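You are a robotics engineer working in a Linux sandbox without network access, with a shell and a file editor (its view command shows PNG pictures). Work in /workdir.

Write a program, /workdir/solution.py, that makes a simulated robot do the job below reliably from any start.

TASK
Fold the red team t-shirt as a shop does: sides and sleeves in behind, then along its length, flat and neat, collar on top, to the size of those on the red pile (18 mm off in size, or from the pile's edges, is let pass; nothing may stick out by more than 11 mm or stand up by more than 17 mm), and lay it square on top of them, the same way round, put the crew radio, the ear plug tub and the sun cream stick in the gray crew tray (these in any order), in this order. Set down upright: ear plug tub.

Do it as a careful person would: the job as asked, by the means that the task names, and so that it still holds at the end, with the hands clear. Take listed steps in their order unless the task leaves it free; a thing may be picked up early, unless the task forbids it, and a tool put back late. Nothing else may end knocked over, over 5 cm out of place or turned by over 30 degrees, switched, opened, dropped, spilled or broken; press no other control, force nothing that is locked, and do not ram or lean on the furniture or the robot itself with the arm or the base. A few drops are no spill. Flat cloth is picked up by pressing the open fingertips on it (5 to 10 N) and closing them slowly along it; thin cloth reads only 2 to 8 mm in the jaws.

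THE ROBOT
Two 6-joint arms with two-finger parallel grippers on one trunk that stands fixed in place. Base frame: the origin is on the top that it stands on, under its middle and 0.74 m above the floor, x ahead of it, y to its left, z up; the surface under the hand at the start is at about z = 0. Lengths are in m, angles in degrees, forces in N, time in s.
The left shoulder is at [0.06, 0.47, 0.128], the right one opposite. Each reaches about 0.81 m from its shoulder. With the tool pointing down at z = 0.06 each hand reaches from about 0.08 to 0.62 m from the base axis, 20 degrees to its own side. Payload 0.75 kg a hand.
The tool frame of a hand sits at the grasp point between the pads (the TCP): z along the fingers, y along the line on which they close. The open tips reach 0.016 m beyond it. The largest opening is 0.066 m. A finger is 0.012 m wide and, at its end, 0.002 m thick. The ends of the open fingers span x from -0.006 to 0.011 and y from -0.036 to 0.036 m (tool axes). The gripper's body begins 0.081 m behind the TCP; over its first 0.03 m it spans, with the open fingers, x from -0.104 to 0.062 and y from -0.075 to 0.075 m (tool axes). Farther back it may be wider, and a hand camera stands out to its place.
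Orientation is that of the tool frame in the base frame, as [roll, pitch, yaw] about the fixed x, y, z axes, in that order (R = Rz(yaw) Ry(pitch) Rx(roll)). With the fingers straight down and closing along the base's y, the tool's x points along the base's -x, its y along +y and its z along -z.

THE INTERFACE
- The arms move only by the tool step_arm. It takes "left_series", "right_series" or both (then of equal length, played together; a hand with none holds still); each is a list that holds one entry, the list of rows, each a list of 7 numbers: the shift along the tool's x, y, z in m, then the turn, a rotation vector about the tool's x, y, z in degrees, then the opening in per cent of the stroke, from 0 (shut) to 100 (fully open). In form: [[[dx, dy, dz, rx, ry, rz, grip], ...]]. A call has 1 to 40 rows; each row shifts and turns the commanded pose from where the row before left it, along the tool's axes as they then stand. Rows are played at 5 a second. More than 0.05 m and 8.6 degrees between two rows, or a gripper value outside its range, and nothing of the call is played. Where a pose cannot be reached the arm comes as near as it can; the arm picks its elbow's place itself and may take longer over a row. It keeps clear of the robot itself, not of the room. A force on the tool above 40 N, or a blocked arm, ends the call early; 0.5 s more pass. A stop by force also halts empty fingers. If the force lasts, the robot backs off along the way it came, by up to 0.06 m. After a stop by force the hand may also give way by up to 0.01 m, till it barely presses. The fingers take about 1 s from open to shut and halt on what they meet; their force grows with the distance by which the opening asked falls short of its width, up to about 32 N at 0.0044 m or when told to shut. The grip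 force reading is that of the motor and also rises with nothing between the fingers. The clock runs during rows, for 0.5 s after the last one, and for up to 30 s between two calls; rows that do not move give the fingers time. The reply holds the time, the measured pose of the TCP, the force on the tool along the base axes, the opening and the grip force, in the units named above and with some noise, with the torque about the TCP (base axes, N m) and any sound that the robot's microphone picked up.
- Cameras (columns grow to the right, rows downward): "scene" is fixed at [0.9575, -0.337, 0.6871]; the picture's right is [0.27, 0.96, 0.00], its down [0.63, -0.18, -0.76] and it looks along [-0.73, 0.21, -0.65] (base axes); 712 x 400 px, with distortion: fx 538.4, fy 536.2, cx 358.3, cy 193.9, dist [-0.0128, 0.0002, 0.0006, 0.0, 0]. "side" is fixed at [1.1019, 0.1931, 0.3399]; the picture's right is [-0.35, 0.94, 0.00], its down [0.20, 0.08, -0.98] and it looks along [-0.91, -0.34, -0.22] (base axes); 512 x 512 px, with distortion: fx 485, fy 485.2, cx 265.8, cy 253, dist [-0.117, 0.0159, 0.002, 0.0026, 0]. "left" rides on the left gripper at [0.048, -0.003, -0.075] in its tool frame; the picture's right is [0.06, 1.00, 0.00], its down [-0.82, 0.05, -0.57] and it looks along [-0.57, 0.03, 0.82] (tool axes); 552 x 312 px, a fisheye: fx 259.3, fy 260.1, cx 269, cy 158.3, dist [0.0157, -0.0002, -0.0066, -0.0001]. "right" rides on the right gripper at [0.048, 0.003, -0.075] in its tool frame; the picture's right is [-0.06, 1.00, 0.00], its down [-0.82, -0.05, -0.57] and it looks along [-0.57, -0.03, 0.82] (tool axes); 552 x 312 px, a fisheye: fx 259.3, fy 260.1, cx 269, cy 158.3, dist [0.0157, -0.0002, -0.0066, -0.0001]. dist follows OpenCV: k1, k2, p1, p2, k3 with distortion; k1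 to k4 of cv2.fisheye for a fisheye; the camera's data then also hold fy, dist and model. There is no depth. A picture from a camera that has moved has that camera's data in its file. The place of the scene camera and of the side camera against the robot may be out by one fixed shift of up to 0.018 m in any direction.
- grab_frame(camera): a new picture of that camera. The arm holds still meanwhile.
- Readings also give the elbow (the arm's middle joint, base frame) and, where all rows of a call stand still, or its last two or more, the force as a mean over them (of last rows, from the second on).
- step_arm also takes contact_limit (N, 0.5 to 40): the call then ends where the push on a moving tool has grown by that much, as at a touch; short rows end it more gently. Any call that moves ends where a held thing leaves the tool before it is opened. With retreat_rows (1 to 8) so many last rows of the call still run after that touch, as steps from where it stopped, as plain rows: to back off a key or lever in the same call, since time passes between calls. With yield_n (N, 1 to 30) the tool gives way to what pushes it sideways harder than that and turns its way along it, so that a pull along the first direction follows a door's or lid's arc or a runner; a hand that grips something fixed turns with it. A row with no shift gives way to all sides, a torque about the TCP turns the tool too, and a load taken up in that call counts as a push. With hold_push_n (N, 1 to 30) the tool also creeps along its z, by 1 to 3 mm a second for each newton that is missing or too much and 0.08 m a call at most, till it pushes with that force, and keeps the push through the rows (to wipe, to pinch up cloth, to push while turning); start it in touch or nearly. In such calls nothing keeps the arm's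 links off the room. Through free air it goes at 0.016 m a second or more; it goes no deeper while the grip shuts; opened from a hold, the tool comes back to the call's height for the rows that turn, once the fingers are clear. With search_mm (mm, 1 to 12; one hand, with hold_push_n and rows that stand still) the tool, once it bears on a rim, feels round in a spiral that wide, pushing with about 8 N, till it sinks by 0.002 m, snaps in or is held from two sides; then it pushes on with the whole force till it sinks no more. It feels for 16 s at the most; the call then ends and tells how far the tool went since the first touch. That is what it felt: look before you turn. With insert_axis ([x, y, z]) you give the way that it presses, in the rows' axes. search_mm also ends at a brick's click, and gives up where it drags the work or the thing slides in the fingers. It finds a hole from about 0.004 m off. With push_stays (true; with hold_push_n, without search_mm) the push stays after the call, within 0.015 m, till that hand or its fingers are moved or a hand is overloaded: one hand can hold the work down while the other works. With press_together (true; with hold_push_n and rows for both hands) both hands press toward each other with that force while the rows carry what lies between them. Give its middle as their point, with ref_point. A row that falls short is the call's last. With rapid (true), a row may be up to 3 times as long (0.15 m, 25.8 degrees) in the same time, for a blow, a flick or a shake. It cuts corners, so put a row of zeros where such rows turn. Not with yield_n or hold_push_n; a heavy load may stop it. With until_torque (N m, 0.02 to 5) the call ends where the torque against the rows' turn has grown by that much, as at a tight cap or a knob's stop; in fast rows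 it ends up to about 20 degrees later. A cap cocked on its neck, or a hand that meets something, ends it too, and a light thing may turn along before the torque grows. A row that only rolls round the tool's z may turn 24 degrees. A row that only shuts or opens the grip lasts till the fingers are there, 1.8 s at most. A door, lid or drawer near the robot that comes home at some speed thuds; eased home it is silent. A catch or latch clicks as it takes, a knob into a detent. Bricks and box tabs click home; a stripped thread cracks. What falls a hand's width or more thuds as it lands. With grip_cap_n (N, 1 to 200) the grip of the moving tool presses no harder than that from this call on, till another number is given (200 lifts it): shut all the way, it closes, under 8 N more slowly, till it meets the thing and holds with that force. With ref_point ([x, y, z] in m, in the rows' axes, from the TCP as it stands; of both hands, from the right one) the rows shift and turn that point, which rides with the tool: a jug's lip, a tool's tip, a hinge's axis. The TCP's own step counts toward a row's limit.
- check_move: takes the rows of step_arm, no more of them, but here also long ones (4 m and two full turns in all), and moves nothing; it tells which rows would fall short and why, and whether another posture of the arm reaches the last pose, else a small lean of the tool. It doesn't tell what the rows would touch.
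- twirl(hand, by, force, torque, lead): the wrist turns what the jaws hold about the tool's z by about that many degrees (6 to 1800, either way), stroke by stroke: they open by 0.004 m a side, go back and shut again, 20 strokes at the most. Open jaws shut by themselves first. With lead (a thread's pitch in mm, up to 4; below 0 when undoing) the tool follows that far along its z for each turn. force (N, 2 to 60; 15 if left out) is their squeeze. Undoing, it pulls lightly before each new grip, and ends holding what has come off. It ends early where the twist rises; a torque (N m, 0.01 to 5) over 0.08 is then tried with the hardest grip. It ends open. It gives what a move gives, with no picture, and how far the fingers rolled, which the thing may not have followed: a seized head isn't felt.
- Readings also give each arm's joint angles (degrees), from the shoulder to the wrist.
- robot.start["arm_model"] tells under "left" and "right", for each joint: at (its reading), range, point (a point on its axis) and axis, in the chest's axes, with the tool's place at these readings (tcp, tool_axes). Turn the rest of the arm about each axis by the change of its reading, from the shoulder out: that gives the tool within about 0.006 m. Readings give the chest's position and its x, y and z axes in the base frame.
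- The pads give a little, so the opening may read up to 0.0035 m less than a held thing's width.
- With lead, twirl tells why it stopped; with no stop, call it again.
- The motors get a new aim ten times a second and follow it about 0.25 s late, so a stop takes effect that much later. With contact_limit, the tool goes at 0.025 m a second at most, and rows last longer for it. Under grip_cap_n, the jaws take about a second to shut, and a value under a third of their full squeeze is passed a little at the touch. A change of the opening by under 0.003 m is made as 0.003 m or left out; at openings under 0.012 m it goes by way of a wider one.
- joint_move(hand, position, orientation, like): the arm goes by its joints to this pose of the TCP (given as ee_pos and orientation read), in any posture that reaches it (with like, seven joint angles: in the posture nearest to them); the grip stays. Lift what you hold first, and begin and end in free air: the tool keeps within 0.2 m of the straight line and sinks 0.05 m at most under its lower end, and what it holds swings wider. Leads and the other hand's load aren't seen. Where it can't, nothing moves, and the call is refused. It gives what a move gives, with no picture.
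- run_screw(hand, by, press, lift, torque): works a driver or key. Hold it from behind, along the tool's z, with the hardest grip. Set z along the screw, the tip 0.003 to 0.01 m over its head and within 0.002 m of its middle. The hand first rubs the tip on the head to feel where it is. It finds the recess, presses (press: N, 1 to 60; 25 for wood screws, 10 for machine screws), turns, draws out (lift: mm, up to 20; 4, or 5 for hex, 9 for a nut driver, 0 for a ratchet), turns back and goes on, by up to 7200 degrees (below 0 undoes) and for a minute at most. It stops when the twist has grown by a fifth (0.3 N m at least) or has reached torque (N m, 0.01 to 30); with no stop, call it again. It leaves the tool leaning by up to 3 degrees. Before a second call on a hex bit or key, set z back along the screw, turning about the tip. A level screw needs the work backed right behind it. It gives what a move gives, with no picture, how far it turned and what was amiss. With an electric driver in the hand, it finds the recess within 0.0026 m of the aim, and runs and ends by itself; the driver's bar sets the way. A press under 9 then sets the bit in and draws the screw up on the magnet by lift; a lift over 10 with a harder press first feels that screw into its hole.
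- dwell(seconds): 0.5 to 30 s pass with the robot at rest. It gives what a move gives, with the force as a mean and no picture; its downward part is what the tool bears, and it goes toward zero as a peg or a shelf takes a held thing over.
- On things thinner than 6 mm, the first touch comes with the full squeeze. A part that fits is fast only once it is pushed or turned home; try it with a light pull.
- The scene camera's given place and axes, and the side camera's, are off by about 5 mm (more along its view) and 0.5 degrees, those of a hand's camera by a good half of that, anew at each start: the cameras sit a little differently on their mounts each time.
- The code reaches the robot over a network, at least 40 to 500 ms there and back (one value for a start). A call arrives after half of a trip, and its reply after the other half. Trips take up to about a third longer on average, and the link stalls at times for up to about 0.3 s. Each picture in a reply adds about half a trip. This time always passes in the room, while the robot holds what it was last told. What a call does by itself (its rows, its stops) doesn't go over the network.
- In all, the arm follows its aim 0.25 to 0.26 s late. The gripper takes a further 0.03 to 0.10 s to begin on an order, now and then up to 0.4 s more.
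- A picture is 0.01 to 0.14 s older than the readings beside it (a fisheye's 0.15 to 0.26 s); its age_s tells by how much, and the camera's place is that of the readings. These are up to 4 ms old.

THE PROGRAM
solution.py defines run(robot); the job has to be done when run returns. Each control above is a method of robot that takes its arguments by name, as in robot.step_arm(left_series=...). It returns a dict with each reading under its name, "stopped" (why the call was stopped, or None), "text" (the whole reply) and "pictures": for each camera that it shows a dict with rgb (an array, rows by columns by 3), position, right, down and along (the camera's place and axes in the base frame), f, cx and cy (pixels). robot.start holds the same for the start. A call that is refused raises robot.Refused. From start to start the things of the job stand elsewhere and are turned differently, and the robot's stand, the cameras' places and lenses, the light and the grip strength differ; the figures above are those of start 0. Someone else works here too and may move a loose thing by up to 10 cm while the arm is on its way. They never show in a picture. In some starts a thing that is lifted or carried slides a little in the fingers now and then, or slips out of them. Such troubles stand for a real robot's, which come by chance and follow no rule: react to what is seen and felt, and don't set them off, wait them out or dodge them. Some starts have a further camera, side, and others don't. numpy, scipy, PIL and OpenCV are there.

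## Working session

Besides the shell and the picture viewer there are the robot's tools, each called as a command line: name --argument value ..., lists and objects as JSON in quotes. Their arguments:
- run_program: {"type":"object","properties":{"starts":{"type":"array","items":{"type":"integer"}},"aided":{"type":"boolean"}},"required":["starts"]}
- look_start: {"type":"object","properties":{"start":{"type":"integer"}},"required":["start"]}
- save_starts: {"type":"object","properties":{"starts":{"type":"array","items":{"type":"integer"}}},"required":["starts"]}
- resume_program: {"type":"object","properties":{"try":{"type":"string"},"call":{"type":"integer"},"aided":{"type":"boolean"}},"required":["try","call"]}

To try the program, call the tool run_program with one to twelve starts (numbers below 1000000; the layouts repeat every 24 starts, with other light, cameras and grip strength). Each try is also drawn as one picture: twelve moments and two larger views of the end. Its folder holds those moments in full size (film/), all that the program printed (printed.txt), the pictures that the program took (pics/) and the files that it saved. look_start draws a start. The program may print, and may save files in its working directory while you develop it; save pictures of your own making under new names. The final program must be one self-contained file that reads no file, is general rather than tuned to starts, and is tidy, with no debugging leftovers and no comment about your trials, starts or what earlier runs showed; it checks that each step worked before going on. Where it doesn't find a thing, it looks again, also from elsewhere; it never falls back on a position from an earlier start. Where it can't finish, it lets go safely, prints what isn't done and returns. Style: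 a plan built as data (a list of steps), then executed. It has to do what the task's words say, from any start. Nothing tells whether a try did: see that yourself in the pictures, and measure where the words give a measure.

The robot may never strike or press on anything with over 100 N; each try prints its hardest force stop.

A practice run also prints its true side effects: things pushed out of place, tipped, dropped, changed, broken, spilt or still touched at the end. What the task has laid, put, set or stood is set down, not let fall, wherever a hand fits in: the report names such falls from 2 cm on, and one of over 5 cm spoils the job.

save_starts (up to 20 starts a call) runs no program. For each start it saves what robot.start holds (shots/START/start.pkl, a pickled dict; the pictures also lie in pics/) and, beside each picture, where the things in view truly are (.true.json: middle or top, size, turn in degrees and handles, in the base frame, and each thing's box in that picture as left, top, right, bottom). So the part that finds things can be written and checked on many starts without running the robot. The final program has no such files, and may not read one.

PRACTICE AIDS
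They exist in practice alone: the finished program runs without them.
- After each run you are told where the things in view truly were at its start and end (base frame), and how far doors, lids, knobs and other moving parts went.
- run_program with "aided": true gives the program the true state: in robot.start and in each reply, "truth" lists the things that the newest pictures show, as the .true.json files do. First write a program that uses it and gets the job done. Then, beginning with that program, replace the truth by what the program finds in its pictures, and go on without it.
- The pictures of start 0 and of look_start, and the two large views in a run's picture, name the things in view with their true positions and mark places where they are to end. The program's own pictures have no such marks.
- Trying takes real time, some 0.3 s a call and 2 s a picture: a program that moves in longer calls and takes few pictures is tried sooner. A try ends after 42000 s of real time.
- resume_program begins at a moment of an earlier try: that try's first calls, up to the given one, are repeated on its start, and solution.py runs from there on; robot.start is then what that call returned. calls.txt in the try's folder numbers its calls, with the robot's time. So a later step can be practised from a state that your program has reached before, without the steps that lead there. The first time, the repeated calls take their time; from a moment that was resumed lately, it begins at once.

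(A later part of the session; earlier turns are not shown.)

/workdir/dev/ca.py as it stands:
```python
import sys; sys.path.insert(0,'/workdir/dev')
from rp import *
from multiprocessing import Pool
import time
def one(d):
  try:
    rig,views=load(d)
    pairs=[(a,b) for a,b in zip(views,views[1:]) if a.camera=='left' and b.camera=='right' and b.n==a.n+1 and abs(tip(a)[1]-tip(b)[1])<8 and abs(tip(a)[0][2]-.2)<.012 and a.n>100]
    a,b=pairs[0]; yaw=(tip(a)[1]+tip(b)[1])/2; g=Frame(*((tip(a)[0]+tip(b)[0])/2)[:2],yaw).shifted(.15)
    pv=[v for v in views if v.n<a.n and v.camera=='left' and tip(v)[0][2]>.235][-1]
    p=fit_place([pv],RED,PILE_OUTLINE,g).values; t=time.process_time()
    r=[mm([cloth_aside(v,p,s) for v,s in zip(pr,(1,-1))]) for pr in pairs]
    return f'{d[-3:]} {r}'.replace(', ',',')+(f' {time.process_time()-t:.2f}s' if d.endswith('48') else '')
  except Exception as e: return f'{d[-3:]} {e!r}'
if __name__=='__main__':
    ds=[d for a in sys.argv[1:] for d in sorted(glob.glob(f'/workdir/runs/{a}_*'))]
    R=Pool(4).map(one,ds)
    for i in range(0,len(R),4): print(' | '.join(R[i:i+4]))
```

run_program --starts '[672,673,674,675,676,677,678,679,680,681,682,683]'

```text
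start 672: the program ran to its end; ended at 519 s after 277 calls; force stops 0; side effects: none; picture: runs/157_start672/film.png
truly, at the start (base frame, m): red team t-shirt middle [0.321, 0.1, 0.002], its own corners (two of the hem, then the upper outer ends) [[0.581, -0.082, 0.002], [0.581, 0.282, 0.003], [0.194, 0.374, 0.003], [0.194, -0.174, 0.003]], the middle of its top edge [0.097, 0.1, 0.002], 100% lying open; crew radio middle [0.506, -0.208, 0.015], turned 96.0 degrees; gray crew tray top [0.335, -0.3, 0.004], turned 90.0 degrees; ear plug tub middle [0.49, -0.286, 0.023], turned 103.0 degrees; sun cream stick middle [0.475, -0.392, 0.035], turned 111.0 degrees; folded team t-shirt middle [0.342, 0.545, 0.031], turned 118.0 degrees; folded team t-shirt middle [0.346, 0.542, 0.01], turned 116.0 degrees; gray crew tray middle [0.335, -0.3, 0.015], turned 90.0 degrees
truly, at the end (base frame, m): red team t-shirt middle [0.35, 0.554, 0.052], its own corners (two of the hem, then the upper outer ends) [[0.254, 0.456, 0.052], [0.231, 0.516, 0.052], [0.334, 0.483, 0.056], [0.295, 0.579, 0.051]], the middle of its top edge [0.25, 0.511, 0.051], 28% lying open; crew radio middle [0.32, -0.268, 0.019], turned 90.0 degrees; gray crew tray top [0.335, -0.3, 0.004], turned 90.0 degrees; ear plug tub middle [0.377, -0.343, 0.027], turned 62.0 degrees; sun cream stick middle [0.289, -0.347, 0.039], turned 121.0 degrees; gray crew tray middle [0.335, -0.3, 0.015], turned 90.0 degrees; folded team t-shirt middle [0.339, 0.551, 0.031], turned 119.0 degrees; folded team t-shirt middle [0.338, 0.551, 0.01], turned 117.0 degrees

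start 673: the program ran to its end; ended at 552 s after 292 calls; force stops 0; side effects: none; picture: runs/157_start673/film.png
truly, at the start (base frame, m): red team t-shirt middle [0.321, 0.05, 0.002], its own corners (two of the hem, then the upper outer ends) [[0.581, -0.132, 0.002], [0.581, 0.232, 0.003], [0.194, 0.324, 0.003], [0.194, -0.224, 0.003]], the middle of its top edge [0.097, 0.05, 0.002], 100% lying open; crew radio middle [0.417, -0.208, 0.015], turned 77.0 degrees; gray crew tray top [0.335, -0.35, 0.004], turned 90.0 degrees; ear plug tub middle [0.501, -0.335, 0.023], turned 73.0 degrees; sun cream stick middle [0.539, -0.415, 0.035], turned 76.0 degrees; folded team t-shirt middle [0.359, 0.49, 0.031], turned 91.0 degrees; folded team t-shirt middle [0.362, 0.486, 0.01], turned 89.0 degrees; gray crew tray middle [0.335, -0.35, 0.015], turned 90.0 degrees
truly, at the end (base frame, m): red team t-shirt middle [0.369, 0.495, 0.052], its own corners (two of the hem, then the upper outer ends) [[0.25, 0.445, 0.053], [0.243, 0.511, 0.052], [0.326, 0.437, 0.055], [0.327, 0.544, 0.051]], the middle of its top edge [0.258, 0.477, 0.048], 27% lying open; crew radio middle [0.318, -0.319, 0.019], turned 90.0 degrees; gray crew tray top [0.335, -0.35, 0.004], turned 90.0 degrees; ear plug tub middle [0.378, -0.396, 0.027], turned 62.0 degrees; sun cream stick middle [0.29, -0.397, 0.039], turned 97.0 degrees; folded team t-shirt middle [0.36, 0.495, 0.031], turned 96.0 degrees; gray crew tray middle [0.335, -0.35, 0.015], turned 90.0 degrees; folded team t-shirt middle [0.356, 0.492, 0.01], turned 94.0 degrees

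start 674: the program ran to its end; ended at 573 s after 258 calls; force stops 0; side effects: none; picture: runs/157_start674/film.png
truly, at the start (base frame, m): red team t-shirt middle [0.321, 0.0, 0.002], its own corners (two of the hem, then the upper outer ends) [[0.581, -0.182, 0.002], [0.581, 0.182, 0.003], [0.194, 0.274, 0.003], [0.194, -0.274, 0.003]], the middle of its top edge [0.097, 0.0, 0.002], 100% lying open; crew radio middle [0.384, -0.236, 0.015], turned 80.0 degrees; gray crew tray top [0.335, -0.4, 0.004], turned 90.0 degrees; ear plug tub middle [0.477, -0.397, 0.023], turned 66.0 degrees; sun cream stick middle [0.53, -0.316, 0.035], turned 85.0 degrees; gray crew tray middle [0.335, -0.4, 0.015], turned 90.0 degrees
truly, at the end (base frame, m): red team t-shirt middle [0.403, 0.405, 0.052], its own corners (two of the hem, then the upper outer ends) [[0.277, 0.342, 0.047], [0.268, 0.433, 0.05], [0.351, 0.357, 0.055], [0.377, 0.465, 0.051]], the middle of its top edge [0.293, 0.409, 0.048], 28% lying open; crew radio middle [0.318, -0.372, 0.019], turned 91.0 degrees; gray crew tray top [0.335, -0.4, 0.004], turned 90.0 degrees; ear plug tub middle [0.377, -0.448, 0.027], turned 106.0 degrees; sun cream stick middle [0.291, -0.452, 0.039], turned 95.0 degrees; folded team t-shirt middle [0.4, 0.399, 0.031], turned 93.0 degrees; folded team t-shirt middle [0.399, 0.397, 0.01], turned 91.0 degrees; gray crew tray middle [0.335, -0.4, 0.015], turned 90.0 degrees

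start 675: the program ran to its end; ended at 466 s after 278 calls; force stops 0; side effects: none; picture: runs/157_start675/film.png
truly, at the start (base frame, m): red team t-shirt middle [0.321, 0.1, 0.002], its own corners (two of the hem, then the upper outer ends) [[0.581, -0.082, 0.002], [0.581, 0.282, 0.003], [0.194, 0.374, 0.003], [0.194, -0.174, 0.003]], the middle of its top edge [0.097, 0.1, 0.002], 100% lying open; crew radio middle [0.499, -0.222, 0.015], turned 85.0 degrees; gray crew tray top [0.335, -0.3, 0.004], turned 90.0 degrees; ear plug tub middle [0.527, -0.3, 0.023], turned 117.0 degrees; sun cream stick middle [0.49, -0.369, 0.035], turned 118.0 degrees; gray crew tray middle [0.335, -0.3, 0.015], turned 90.0 degrees
truly, at the end (base frame, m): red team t-shirt middle [0.414, 0.476, 0.053], its own corners (two of the hem, then the upper outer ends) [[0.288, 0.418, 0.051], [0.287, 0.494, 0.052], [0.376, 0.412, 0.057], [0.387, 0.521, 0.05]], the middle of its top edge [0.302, 0.472, 0.048], 27% lying open; crew radio middle [0.32, -0.27, 0.019], turned 90.0 degrees; gray crew tray top [0.335, -0.3, 0.004], turned 90.0 degrees; ear plug tub middle [0.376, -0.345, 0.027], turned 107.0 degrees; sun cream stick middle [0.289, -0.349, 0.039], turned 121.0 degrees; folded team t-shirt middle [0.404, 0.478, 0.031], turned 94.0 degrees; gray crew tray middle [0.335, -0.3, 0.015], turned 90.0 degrees; folded team t-shirt middle [0.399, 0.475, 0.01], turned 92.0 degrees
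sun cream stick: it has slid in the fingers; trying again

start 676: the program ran to its end; ended at 533 s after 285 calls; force stops 0; side effects: none; picture: runs/157_start676/film.png
truly, at the start (base frame, m): red team t-shirt middle [0.321, 0.05, 0.002], its own corners (two of the hem, then the upper outer ends) [[0.581, -0.132, 0.002], [0.581, 0.232, 0.003], [0.194, 0.324, 0.003], [0.194, -0.224, 0.003]], the middle of its top edge [0.097, 0.05, 0.002], 100% lying open; crew radio middle [0.504, -0.226, 0.015], turned 84.0 degrees; gray crew tray top [0.335, -0.35, 0.004], turned 90.0 degrees; ear plug tub middle [0.504, -0.359, 0.023], turned 110.0 degrees; sun cream stick middle [0.48, -0.448, 0.035], turned 98.0 degrees; folded team t-shirt middle [0.397, 0.485, 0.031], turned 78.0 degrees; folded team t-shirt middle [0.399, 0.486, 0.01], turned 75.0 degrees; gray crew tray middle [0.335, -0.35, 0.015], turned 90.0 degrees
truly, at the end (base frame, m): red team t-shirt middle [0.397, 0.49, 0.052], its own corners (two of the hem, then the upper outer ends) [[0.274, 0.471, 0.052], [0.279, 0.528, 0.054], [0.34, 0.445, 0.057], [0.369, 0.541, 0.051]], the middle of its top edge [0.28, 0.509, 0.05], 27% lying open; crew radio middle [0.318, -0.318, 0.019], turned 91.0 degrees; gray crew tray top [0.335, -0.35, 0.004], turned 90.0 degrees; ear plug tub middle [0.377, -0.397, 0.027], turned 151.0 degrees; sun cream stick middle [0.29, -0.399, 0.039], turned 108.0 degrees; folded team t-shirt middle [0.391, 0.496, 0.031], turned 80.0 degrees; gray crew tray middle [0.335, -0.35, 0.015], turned 90.0 degrees; folded team t-shirt middle [0.391, 0.5, 0.01], turned 77.0 degrees

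start 677: the program ran to its end; ended at 451 s after 265 calls; force stops 0; side effects: none; picture: runs/157_start677/film.png
truly, at the start (base frame, m): red team t-shirt middle [0.321, 0.05, 0.002], its own corners (two of the hem, then the upper outer ends) [[0.581, -0.132, 0.002], [0.581, 0.232, 0.003], [0.194, 0.324, 0.003], [0.194, -0.224, 0.003]], the middle of its top edge [0.097, 0.05, 0.002], 100% lying open; crew radio middle [0.503, -0.244, 0.015], turned 109.0 degrees; gray crew tray top [0.335, -0.35, 0.004], turned 90.0 degrees; ear plug tub middle [0.556, -0.337, 0.023], turned 82.0 degrees; sun cream stick middle [0.512, -0.41, 0.035], turned 86.0 degrees; folded team t-shirt middle [0.386, 0.475, 0.031], turned 94.0 degrees; folded team t-shirt middle [0.386, 0.469, 0.01], turned 92.0 degrees; gray crew tray middle [0.335, -0.35, 0.015], turned 90.0 degrees
truly, at the end (base frame, m): red team t-shirt middle [0.395, 0.48, 0.052], its own corners (two of the hem, then the upper outer ends) [[0.271, 0.432, 0.05], [0.27, 0.482, 0.053], [0.359, 0.413, 0.055], [0.354, 0.528, 0.051]], the middle of its top edge [0.283, 0.462, 0.048], 27% lying open; crew radio middle [0.32, -0.321, 0.019], turned 90.0 degrees; gray crew tray top [0.335, -0.35, 0.004], turned 90.0 degrees; ear plug tub middle [0.377, -0.395, 0.027], turned 122.0 degrees; sun cream stick middle [0.289, -0.4, 0.039], turned 94.0 degrees; folded team t-shirt middle [0.384, 0.481, 0.031], turned 99.0 degrees; gray crew tray middle [0.335, -0.35, 0.015], turned 90.0 degrees; folded team t-shirt middle [0.38, 0.475, 0.01], turned 98.0 degrees

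start 678: the program ran to its end; ended at 576 s after 290 calls; force stops 0; side effects: none; picture: runs/157_start678/film.png
truly, at the start (base frame, m): red team t-shirt middle [0.321, 0.05, 0.002], its own corners (two of the hem, then the upper outer ends) [[0.581, -0.132, 0.002], [0.581, 0.232, 0.003], [0.194, 0.324, 0.003], [0.194, -0.224, 0.003]], the middle of its top edge [0.097, 0.05, 0.002], 100% lying open; crew radio middle [0.505, -0.224, 0.015], turned 74.0 degrees; gray crew tray top [0.335, -0.35, 0.004], turned 90.0 degrees; ear plug tub middle [0.508, -0.324, 0.023], turned 78.0 degrees; sun cream stick middle [0.516, -0.421, 0.035], turned 109.0 degrees; folded team t-shirt middle [0.322, 0.493, 0.031], turned 117.0 degrees; folded team t-shirt middle [0.325, 0.491, 0.01], turned 115.0 degrees; gray crew tray middle [0.335, -0.35, 0.015], turned 90.0 degrees
truly, at the end (base frame, m): red team t-shirt middle [0.327, 0.497, 0.052], its own corners (two of the hem, then the upper outer ends) [[0.242, 0.393, 0.052], [0.212, 0.442, 0.057], [0.303, 0.433, 0.058], [0.27, 0.522, 0.051]], the middle of its top edge [0.231, 0.448, 0.056], 28% lying open; crew radio middle [0.319, -0.318, 0.019], turned 90.0 degrees; gray crew tray top [0.335, -0.35, 0.004], turned 90.0 degrees; ear plug tub middle [0.377, -0.395, 0.027], turned 68.0 degrees; sun cream stick middle [0.289, -0.398, 0.039], turned 119.0 degrees; folded team t-shirt middle [0.318, 0.496, 0.031], turned 119.0 degrees; folded team t-shirt middle [0.317, 0.495, 0.01], turned 118.0 degrees; gray crew tray middle [0.335, -0.35, 0.015], turned 90.0 degrees
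crew radio: it has been moved; trying again

start 679: the program ran to its end; ended at 491 s after 257 calls; force stops 0; side effects: none; picture: runs/157_start679/film.png
truly, at the start (base frame, m): red team t-shirt middle [0.371, 0.05, 0.002], its own corners (two of the hem, then the upper outer ends) [[0.631, -0.132, 0.002], [0.631, 0.232, 0.003], [0.244, 0.324, 0.003], [0.244, -0.224, 0.003]], the middle of its top edge [0.147, 0.05, 0.002], 100% lying open; crew radio middle [0.572, -0.248, 0.015], turned 88.0 degrees; gray crew tray top [0.385, -0.35, 0.004], turned 90.0 degrees; ear plug tub middle [0.521, -0.332, 0.023], turned 91.0 degrees; sun cream stick middle [0.578, -0.406, 0.035], turned 102.0 degrees; folded team t-shirt middle [0.373, 0.471, 0.031], turned 110.0 degrees; folded team t-shirt middle [0.375, 0.464, 0.01], turned 108.0 degrees; gray crew tray middle [0.385, -0.35, 0.015], turned 90.0 degrees
truly, at the end (base frame, m): red team t-shirt middle [0.387, 0.48, 0.051], its own corners (two of the hem, then the upper outer ends) [[0.284, 0.385, 0.049], [0.249, 0.471, 0.053], [0.362, 0.412, 0.055], [0.341, 0.509, 0.051]], the middle of its top edge [0.285, 0.446, 0.049], 29% lying open; crew radio middle [0.369, -0.32, 0.019], turned 90.0 degrees; gray crew tray top [0.385, -0.35, 0.004], turned 90.0 degrees; ear plug tub middle [0.425, -0.395, 0.027], turned 131.0 degrees; sun cream stick middle [0.34, -0.398, 0.039], turned 120.0 degrees; folded team t-shirt middle [0.382, 0.486, 0.031], turned 107.0 degrees; folded team t-shirt middle [0.384, 0.477, 0.01], turned 106.0 degrees; gray crew tray middle [0.385, -0.35, 0.015], turned 90.0 degrees

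start 680: the program ran to its end; ended at 544 s after 281 calls; force stops 0; side effects: none; picture: runs/157_start680/film.png
truly, at the start (base frame, m): red team t-shirt middle [0.321, 0.05, 0.002], its own corners (two of the hem, then the upper outer ends) [[0.581, -0.132, 0.002], [0.581, 0.232, 0.003], [0.194, 0.324, 0.003], [0.194, -0.224, 0.003]], the middle of its top edge [0.097, 0.05, 0.002], 100% lying open; crew radio middle [0.502, -0.259, 0.015], turned 82.0 degrees; gray crew tray top [0.335, -0.35, 0.004], turned 90.0 degrees; ear plug tub middle [0.541, -0.353, 0.023], turned 69.0 degrees; sun cream stick middle [0.482, -0.428, 0.035], turned 88.0 degrees; folded team t-shirt middle [0.359, 0.476, 0.031], turned 70.0 degrees; folded team t-shirt middle [0.36, 0.47, 0.01], turned 67.0 degrees; gray crew tray middle [0.335, -0.35, 0.015], turned 90.0 degrees
truly, at the end (base frame, m): red team t-shirt middle [0.371, 0.481, 0.052], its own corners (two of the hem, then the upper outer ends) [[0.24, 0.475, 0.051], [0.262, 0.533, 0.052], [0.315, 0.453, 0.059], [0.36, 0.548, 0.05]], the middle of its top edge [0.263, 0.519, 0.05], 27% lying open; crew radio middle [0.32, -0.32, 0.019], turned 91.0 degrees; gray crew tray top [0.335, -0.35, 0.004], turned 90.0 degrees; ear plug tub middle [0.377, -0.396, 0.027], turned 30.0 degrees; sun cream stick middle [0.29, -0.399, 0.039], turned 99.0 degrees; folded team t-shirt middle [0.363, 0.479, 0.031], turned 76.0 degrees; folded team t-shirt middle [0.362, 0.484, 0.01], turned 75.0 degrees; gray crew tray middle [0.335, -0.35, 0.015], turned 90.0 degrees

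start 681: the program ran to its end; ended at 521 s after 273 calls; force stops 0; side effects: none; picture: runs/157_start681/film.png
truly, at the start (base frame, m): red team t-shirt middle [0.371, 0.1, 0.002], its own corners (two of the hem, then the upper outer ends) [[0.631, -0.082, 0.002], [0.631, 0.282, 0.003], [0.244, 0.374, 0.003], [0.244, -0.174, 0.003]], the middle of its top edge [0.147, 0.1, 0.002], 100% lying open; crew radio middle [0.572, -0.193, 0.015], turned 92.0 degrees; gray crew tray top [0.385, -0.3, 0.004], turned 90.0 degrees; ear plug tub middle [0.528, -0.337, 0.023], turned 80.0 degrees; sun cream stick middle [0.548, -0.406, 0.035], turned 70.0 degrees; gray crew tray middle [0.385, -0.3, 0.015], turned 90.0 degrees
truly, at the end (base frame, m): red team t-shirt middle [0.37, 0.53, 0.052], its own corners (two of the hem, then the upper outer ends) [[0.241, 0.52, 0.052], [0.255, 0.572, 0.055], [0.318, 0.474, 0.055], [0.345, 0.588, 0.051]], the middle of its top edge [0.26, 0.56, 0.052], 27% lying open; crew radio middle [0.37, -0.268, 0.019], turned 90.0 degrees; gray crew tray top [0.385, -0.3, 0.004], turned 90.0 degrees; ear plug tub middle [0.427, -0.344, 0.027], turned 70.0 degrees; sun cream stick middle [0.337, -0.349, 0.039], turned 110.0 degrees; folded team t-shirt middle [0.361, 0.53, 0.031], turned 79.0 degrees; gray crew tray middle [0.385, -0.3, 0.015], turned 90.0 degrees; folded team t-shirt middle [0.36, 0.538, 0.01], turned 78.0 degrees

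start 682: the program ran to its end; ended at 508 s after 250 calls; force stops 0; side effects: none; picture: runs/157_start682/film.png
truly, at the start (base frame, m): red team t-shirt middle [0.321, 0.05, 0.002], its own corners (two of the hem, then the upper outer ends) [[0.581, -0.132, 0.002], [0.581, 0.232, 0.003], [0.194, 0.324, 0.003], [0.194, -0.224, 0.003]], the middle of its top edge [0.097, 0.05, 0.002], 100% lying open; crew radio middle [0.517, -0.218, 0.015], turned 97.0 degrees; gray crew tray top [0.335, -0.35, 0.004], turned 90.0 degrees; ear plug tub middle [0.475, -0.324, 0.023], turned 108.0 degrees; sun cream stick middle [0.548, -0.419, 0.035], turned 105.0 degrees; folded team t-shirt middle [0.397, 0.475, 0.031], turned 108.0 degrees; folded team t-shirt middle [0.399, 0.465, 0.01], turned 105.0 degrees; gray crew tray middle [0.335, -0.35, 0.015], turned 90.0 degrees
truly, at the end (base frame, m): red team t-shirt middle [0.412, 0.483, 0.052], its own corners (two of the hem, then the upper outer ends) [[0.303, 0.408, 0.051], [0.293, 0.458, 0.053], [0.383, 0.41, 0.055], [0.355, 0.532, 0.051]], the middle of its top edge [0.301, 0.449, 0.053], 27% lying open; crew radio middle [0.32, -0.319, 0.019], turned 91.0 degrees; gray crew tray top [0.335, -0.35, 0.004], turned 90.0 degrees; ear plug tub middle [0.374, -0.393, 0.027], turned 98.0 degrees; sun cream stick middle [0.29, -0.398, 0.039], turned 115.0 degrees; gray crew tray middle [0.335, -0.35, 0.015], turned 90.0 degrees; folded team t-shirt middle [0.406, 0.481, 0.031], turned 108.0 degrees; folded team t-shirt middle [0.403, 0.477, 0.01], turned 107.0 degrees

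start 683: the program ran to its end; ended at 566 s after 267 calls; force stops 0; side effects: none; picture: runs/157_start683/film.png
truly, at the start (base frame, m): red team t-shirt middle [0.321, 0.1, 0.002], its own corners (two of the hem, then the upper outer ends) [[0.581, -0.082, 0.002], [0.581, 0.282, 0.003], [0.194, 0.374, 0.003], [0.194, -0.174, 0.003]], the middle of its top edge [0.097, 0.1, 0.002], 100% lying open; crew radio middle [0.523, -0.219, 0.015], turned 91.0 degrees; gray crew tray top [0.335, -0.3, 0.004], turned 90.0 degrees; ear plug tub middle [0.53, -0.288, 0.023], turned 92.0 degrees; sun cream stick middle [0.504, -0.351, 0.035], turned 94.0 degrees; gray crew tray middle [0.335, -0.3, 0.015], turned 90.0 degrees
truly, at the end (base frame, m): red team t-shirt middle [0.431, 0.496, 0.052], its own corners (two of the hem, then the upper outer ends) [[0.307, 0.431, 0.049], [0.302, 0.52, 0.051], [0.402, 0.427, 0.055], [0.386, 0.554, 0.051]], the middle of its top edge [0.317, 0.479, 0.048], 26% lying open; crew radio middle [0.32, -0.268, 0.019], turned 90.0 degrees; gray crew tray top [0.335, -0.3, 0.004], turned 90.0 degrees; ear plug tub middle [0.374, -0.341, 0.027], turned 33.0 degrees; sun cream stick middle [0.29, -0.346, 0.039], turned 95.0 degrees; gray crew tray middle [0.335, -0.3, 0.015], turned 90.0 degrees; folded team t-shirt middle [0.427, 0.497, 0.031], turned 98.0 degrees; folded team t-shirt middle [0.422, 0.492, 0.01], turned 96.0 degrees
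crew radio: it has been moved; trying again
```

```bash
cd /workdir; cmp solution.py dev/final_157.py; cmp solution.py runs/157_start672/solution.py; export OMP_NUM_THREADS=1; python3 dev/fu.py 157; python3 dev/ca.py 157; python3 dev/so.py 157; python3 dev/zn.py 157
```

```text
157/672 lay w214 | L[106,105,99] R[108,105,101] w214 fit u[-133,118] v[-108,107] seen 0.92
157/673 lay w217 | L[105,105,99] R[105,103,99] w210 fit u[-134,117] v[-104,104] seen 0.87
157/674 lay w232 | L[109,106,102] R[112,103,95] w221 fit u[-141,111] v[-109,107] seen 0.93
157/675 lay w215 | L[105,105,99] R[108,103,100] w213 fit u[-134,116] v[-107,105] seen 0.92
157/676 lay w224 | L[106,105,100] R[107,106,102] w213 fit u[-135,119] v[-106,104] seen 0.94
157/677 lay w214 | L[104,104,98] R[106,103,101] w210 fit u[-133,113] v[-103,103] seen 0.94
157/678 lay w221 | L[105,105,98] R[112,109,107] w217 fit u[-134,117] v[-109,104] seen 0.93
157/679 lay w232 | L[106,106,98] R[115,111,107] w221 fit u[-142,119] v[-114,105] seen 0.91
157/680 lay w219 | L[107,106,103] R[105,101,99] w212 fit u[-135,112] v[-104,106] seen 0.95
157/681 lay w212 | L[106,106,99] R[106,103,98] w212 fit u[-135,117] v[-101,104] seen 0.94
157/682 lay w212 | L[104,104,99] R[105,101,97] w209 fit u[-134,113] v[-101,104] seen 0.93
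157/683 lay w213 | L[108,106,100] R[103,100,95] w211 fit u[-135,108] v[-103,106] seen 0.85
672 [[104,109],[110,107],[106,107]] | 673 [[104,111],[104,112],[105,104]] | 674 [[117,113],[108,111]] | 675 [[104,109],[104,109],[105,107]]
676 [[105,118],[105,117],[105,106]] | 677 [[103,109],[103,110],[103,106]] | 678 [[107,112],[108,112],[105,111]] | 679 [[105,124],[105,114]]
680 [[114,105],[114,105],[106,104]] | 681 [[105,105],[107,106],[105,106]] | 682 [[106,105],[106,105],[103,105]] | 683 [[108,104],[109,104],[107,103]]
157/672 size 248x219 fill 0.92 beyond median edge: near,far,left,right [3, 1, 9, 6]
157/673 size 251x213 fill 0.90 beyond median edge: near,far,left,right [10, 3, 5, 5]
157/674 size 257x220 fill 0.89 beyond median edge: near,far,left,right [6, 4, 8, 11]
157/675 size 251x208 fill 0.93 beyond median edge: near,far,left,right [5, 2, 5, 4]
157/676 size 255x213 fill 0.91 beyond median edge: near,far,left,right [13, 2, 5, 4]
157/677 size 247x211 fill 0.92 beyond median edge: near,far,left,right [6, 2, 6, 5]
157/678 size 249x213 fill 0.92 beyond median edge: near,far,left,right [4, 1, 3, 7]
157/679 size 250x220 fill 0.92 beyond median edge: near,far,left,right [6, 5, 6, 7]
157/680 size 250x210 fill 0.93 beyond median edge: near,far,left,right [9, 2, 2, 5]
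157/681 size 250x209 fill 0.93 beyond median edge: near,far,left,right [8, 1, 4, 4]
157/682 size 252x211 fill 0.89 beyond median edge: near,far,left,right [8, 3, 7, 9]
157/683 size 250x211 fill 0.89 beyond median edge: near,far,left,right [8, 3, 8, 7]
```

View /workdir/view/a.png

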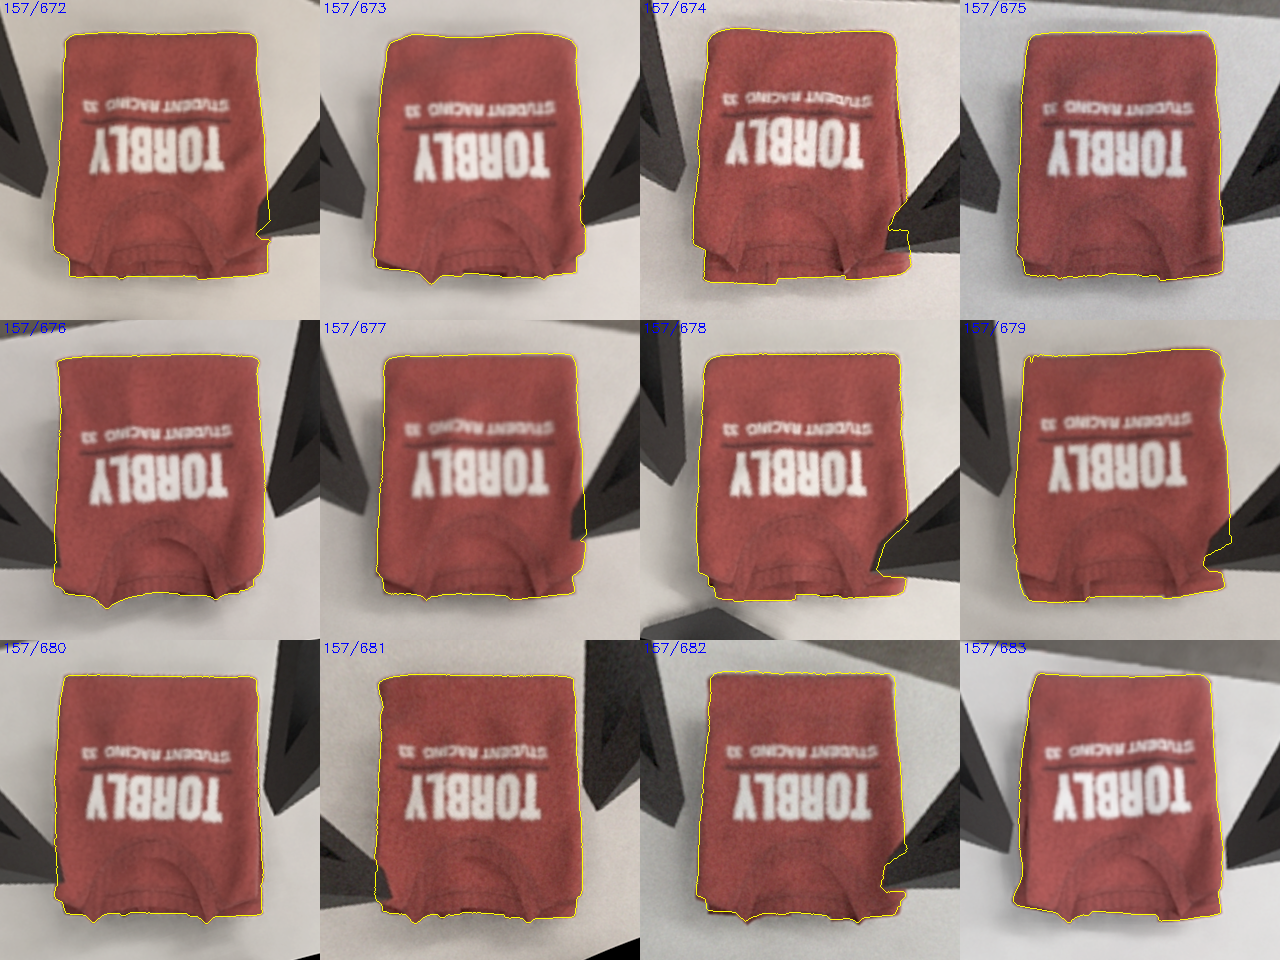

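View /workdir/view/zn.png

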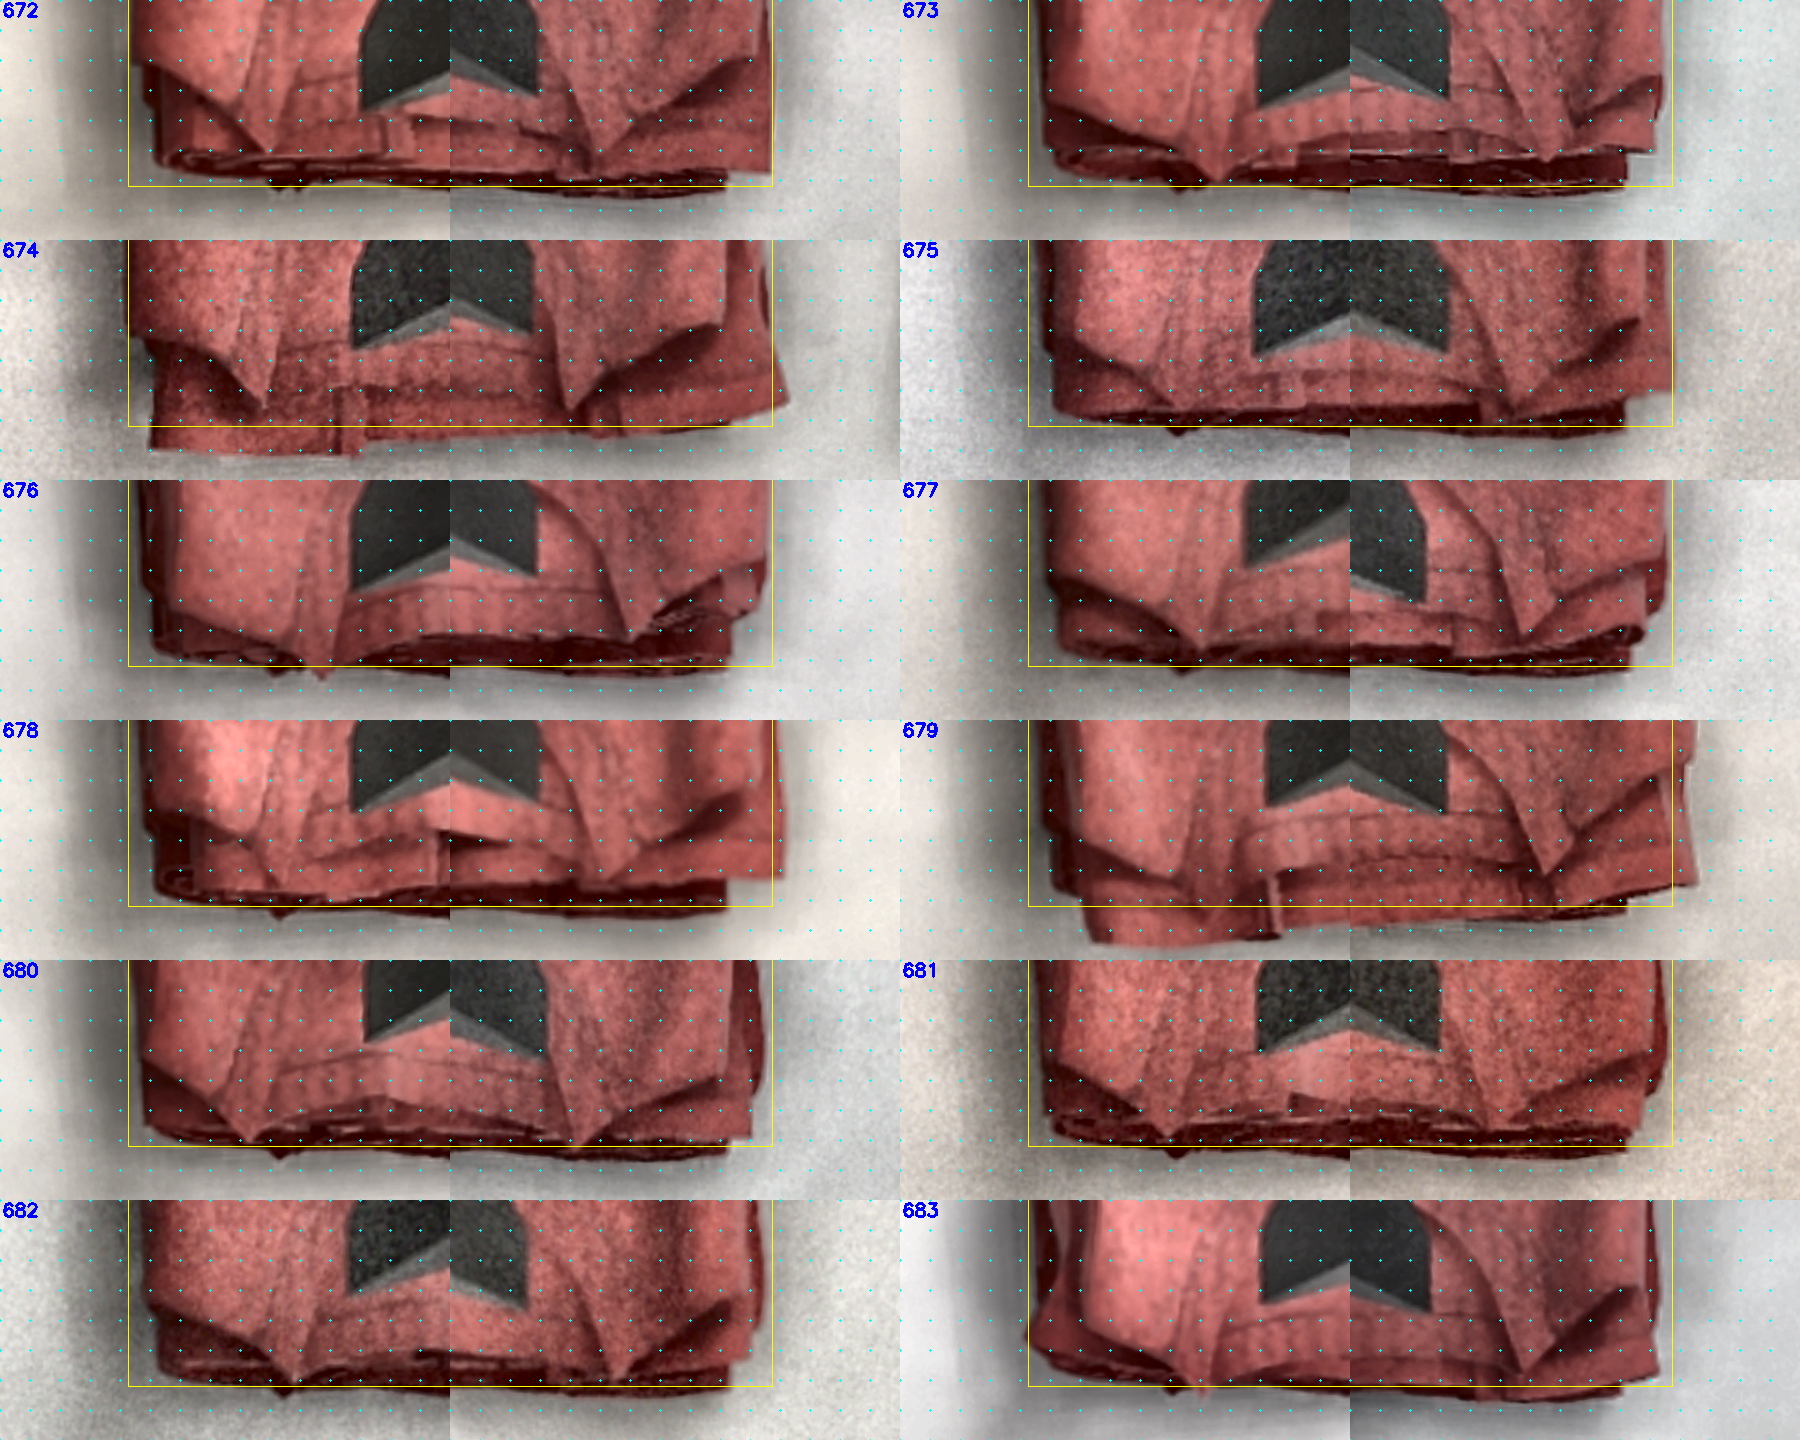

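```bash
cd /workdir && cmp solution.py dev/final_157.py && echo same && wc -l solution.py && python3 -m py_compile solution.py && echo compiles && grep -nE "open\(|pickle|truth|imwrite|np\.save|np\.load|imread" solution.py; ls; ls -dt runs/* tries/* 2>/dev/null | head -20
```

```text
same
1583 solution.py
compiles
__pycache__
dev
pics
runs
shots
solution.py
src
src_old1
src_old10
src_old11
src_old12
src_old13
src_old14
src_old15
src_old16
src_old17
src_old18
src_old19
src_old2
src_old20
src_old21
src_old22
src_old23
src_old24
src_old3
src_old4
src_old5
src_old6
src_old7
src_old8
src_old9
start0
view
runs/157_start683
runs/157_start681
runs/157_start682
runs/157_start680
runs/157_start679
runs/157_start677
runs/157_start676
runs/157_start678
runs/157_start675
runs/157_start672
runs/157_start674
runs/157_start673
runs/156_start671
runs/156_start670
runs/156_start669
runs/156_start668
runs/156_start667
runs/156_start666
runs/156_start665
runs/156_start664
```

```bash
cd /workdir; ls dev src
```

```text
dev:
a1.py
a10.py
a11.py
a12.py
a13.py
a14.py
a15.py
a2.py
a3.pkl
a3.py
a4.py
a5.py
a6.py
a7.py
a8.py
a9.py
b.sh
ca.py
cam.py
cm.pkl
cm.py
cm2.pkl
cm2.py
cm3.pkl
cm3.py
dbg.py
dr.py
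dry.py
dv.py
dz.py
e1.py
e10.py
e11.py
e12.py
e13.py
e14.py
e15.py
e16.py
e17.py
e18.py
e19.py
e2.py
e20.py
e21.py
e22.py
e23.py
e24.py
e25.py
e26.py
e27.py
e28.py
e29.py
e3.py
e30.py
e31.py
e32.py
e4.py
e40.py
e41.py
e5.py
e50.py
e51.py
e52.py
e53.py
e6.py
e7.py
e8.py
e9.py
ed.py
en.py
ev.py
eye.py
feas.py
final_077.py
final_087.py
final_096.py
final_099.py
final_125.py
final_132.py
final_133.py
final_138.py
final_140.py
final_143.py
final_144.py
final_145.py
final_147.py
final_149.py
final_150.py
final_155.py
final_156.py
final_157.py
fl.py
fo.py
fold_common.py
fs.py
fsim.py
fu.py
fv.py
go.sh
hs.py
ht.py
hw.py
io_.py
kin.py
l5.py
l5.sh
l6.py
l7.py
lc.py
lg.sh
lib0.py
lk.py
lo.py
lp.py
mg.py
mkst.py
mkst2.py
mont.py
mt.py
off.py
pat.sh
pav.py
pav2.py
pileo.py
pinchw.py
pk.py
pq.py
pr.pkl
pr.py
pu.py
pv.py
px.pkl
px.py
py_.py
pz.py
reg.py
rg.py
rp.py
rr.py
rs.pkl
rs.py
rt.py
runner.py
rv.py
sc.py
sh.py
sh2.py
sh3.py
sl.py
sm.py
so.py
sp.py
st.py
st2.py
st3.pkl
st3.py
st3_all.pkl
states.pkl
sv.py
t1.py
t2.py
t3.py
t4.py
t5.py
t6.py
t7.py
t8.py
t9.py
tl.py
top.py
tr.py
tr097.py
truth.py
ts.py
ts2.py
tub90.pkl
tub91.pkl
tub93.pkl
two.py
wd.py
wy.py
x_e.py
x_f.py
x_fol.py
x_fol2.py
x_lay.py
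x_lay2.py
x_lay3.py
x_lay4.py
x_lay5.py
x_near.py
x_nochk.py
x_p.py
x_pat.py
x_pat2.py
x_rel.py
x_rel2.py
x_res.py
x_res2.py
x_sm.py
x_sm2.py
x_split.py
x_st.py
x_stick.py
x_t2.py
x_top.py
x_tub.py
xl.sh
zn.py

src:
00_head.py
10_geometry.py
20_arm.py
30_vision.py
40_calibrate.py
50_fold.py
60_pile.py
70_tray.py
80_plan.py
90_run.py
```

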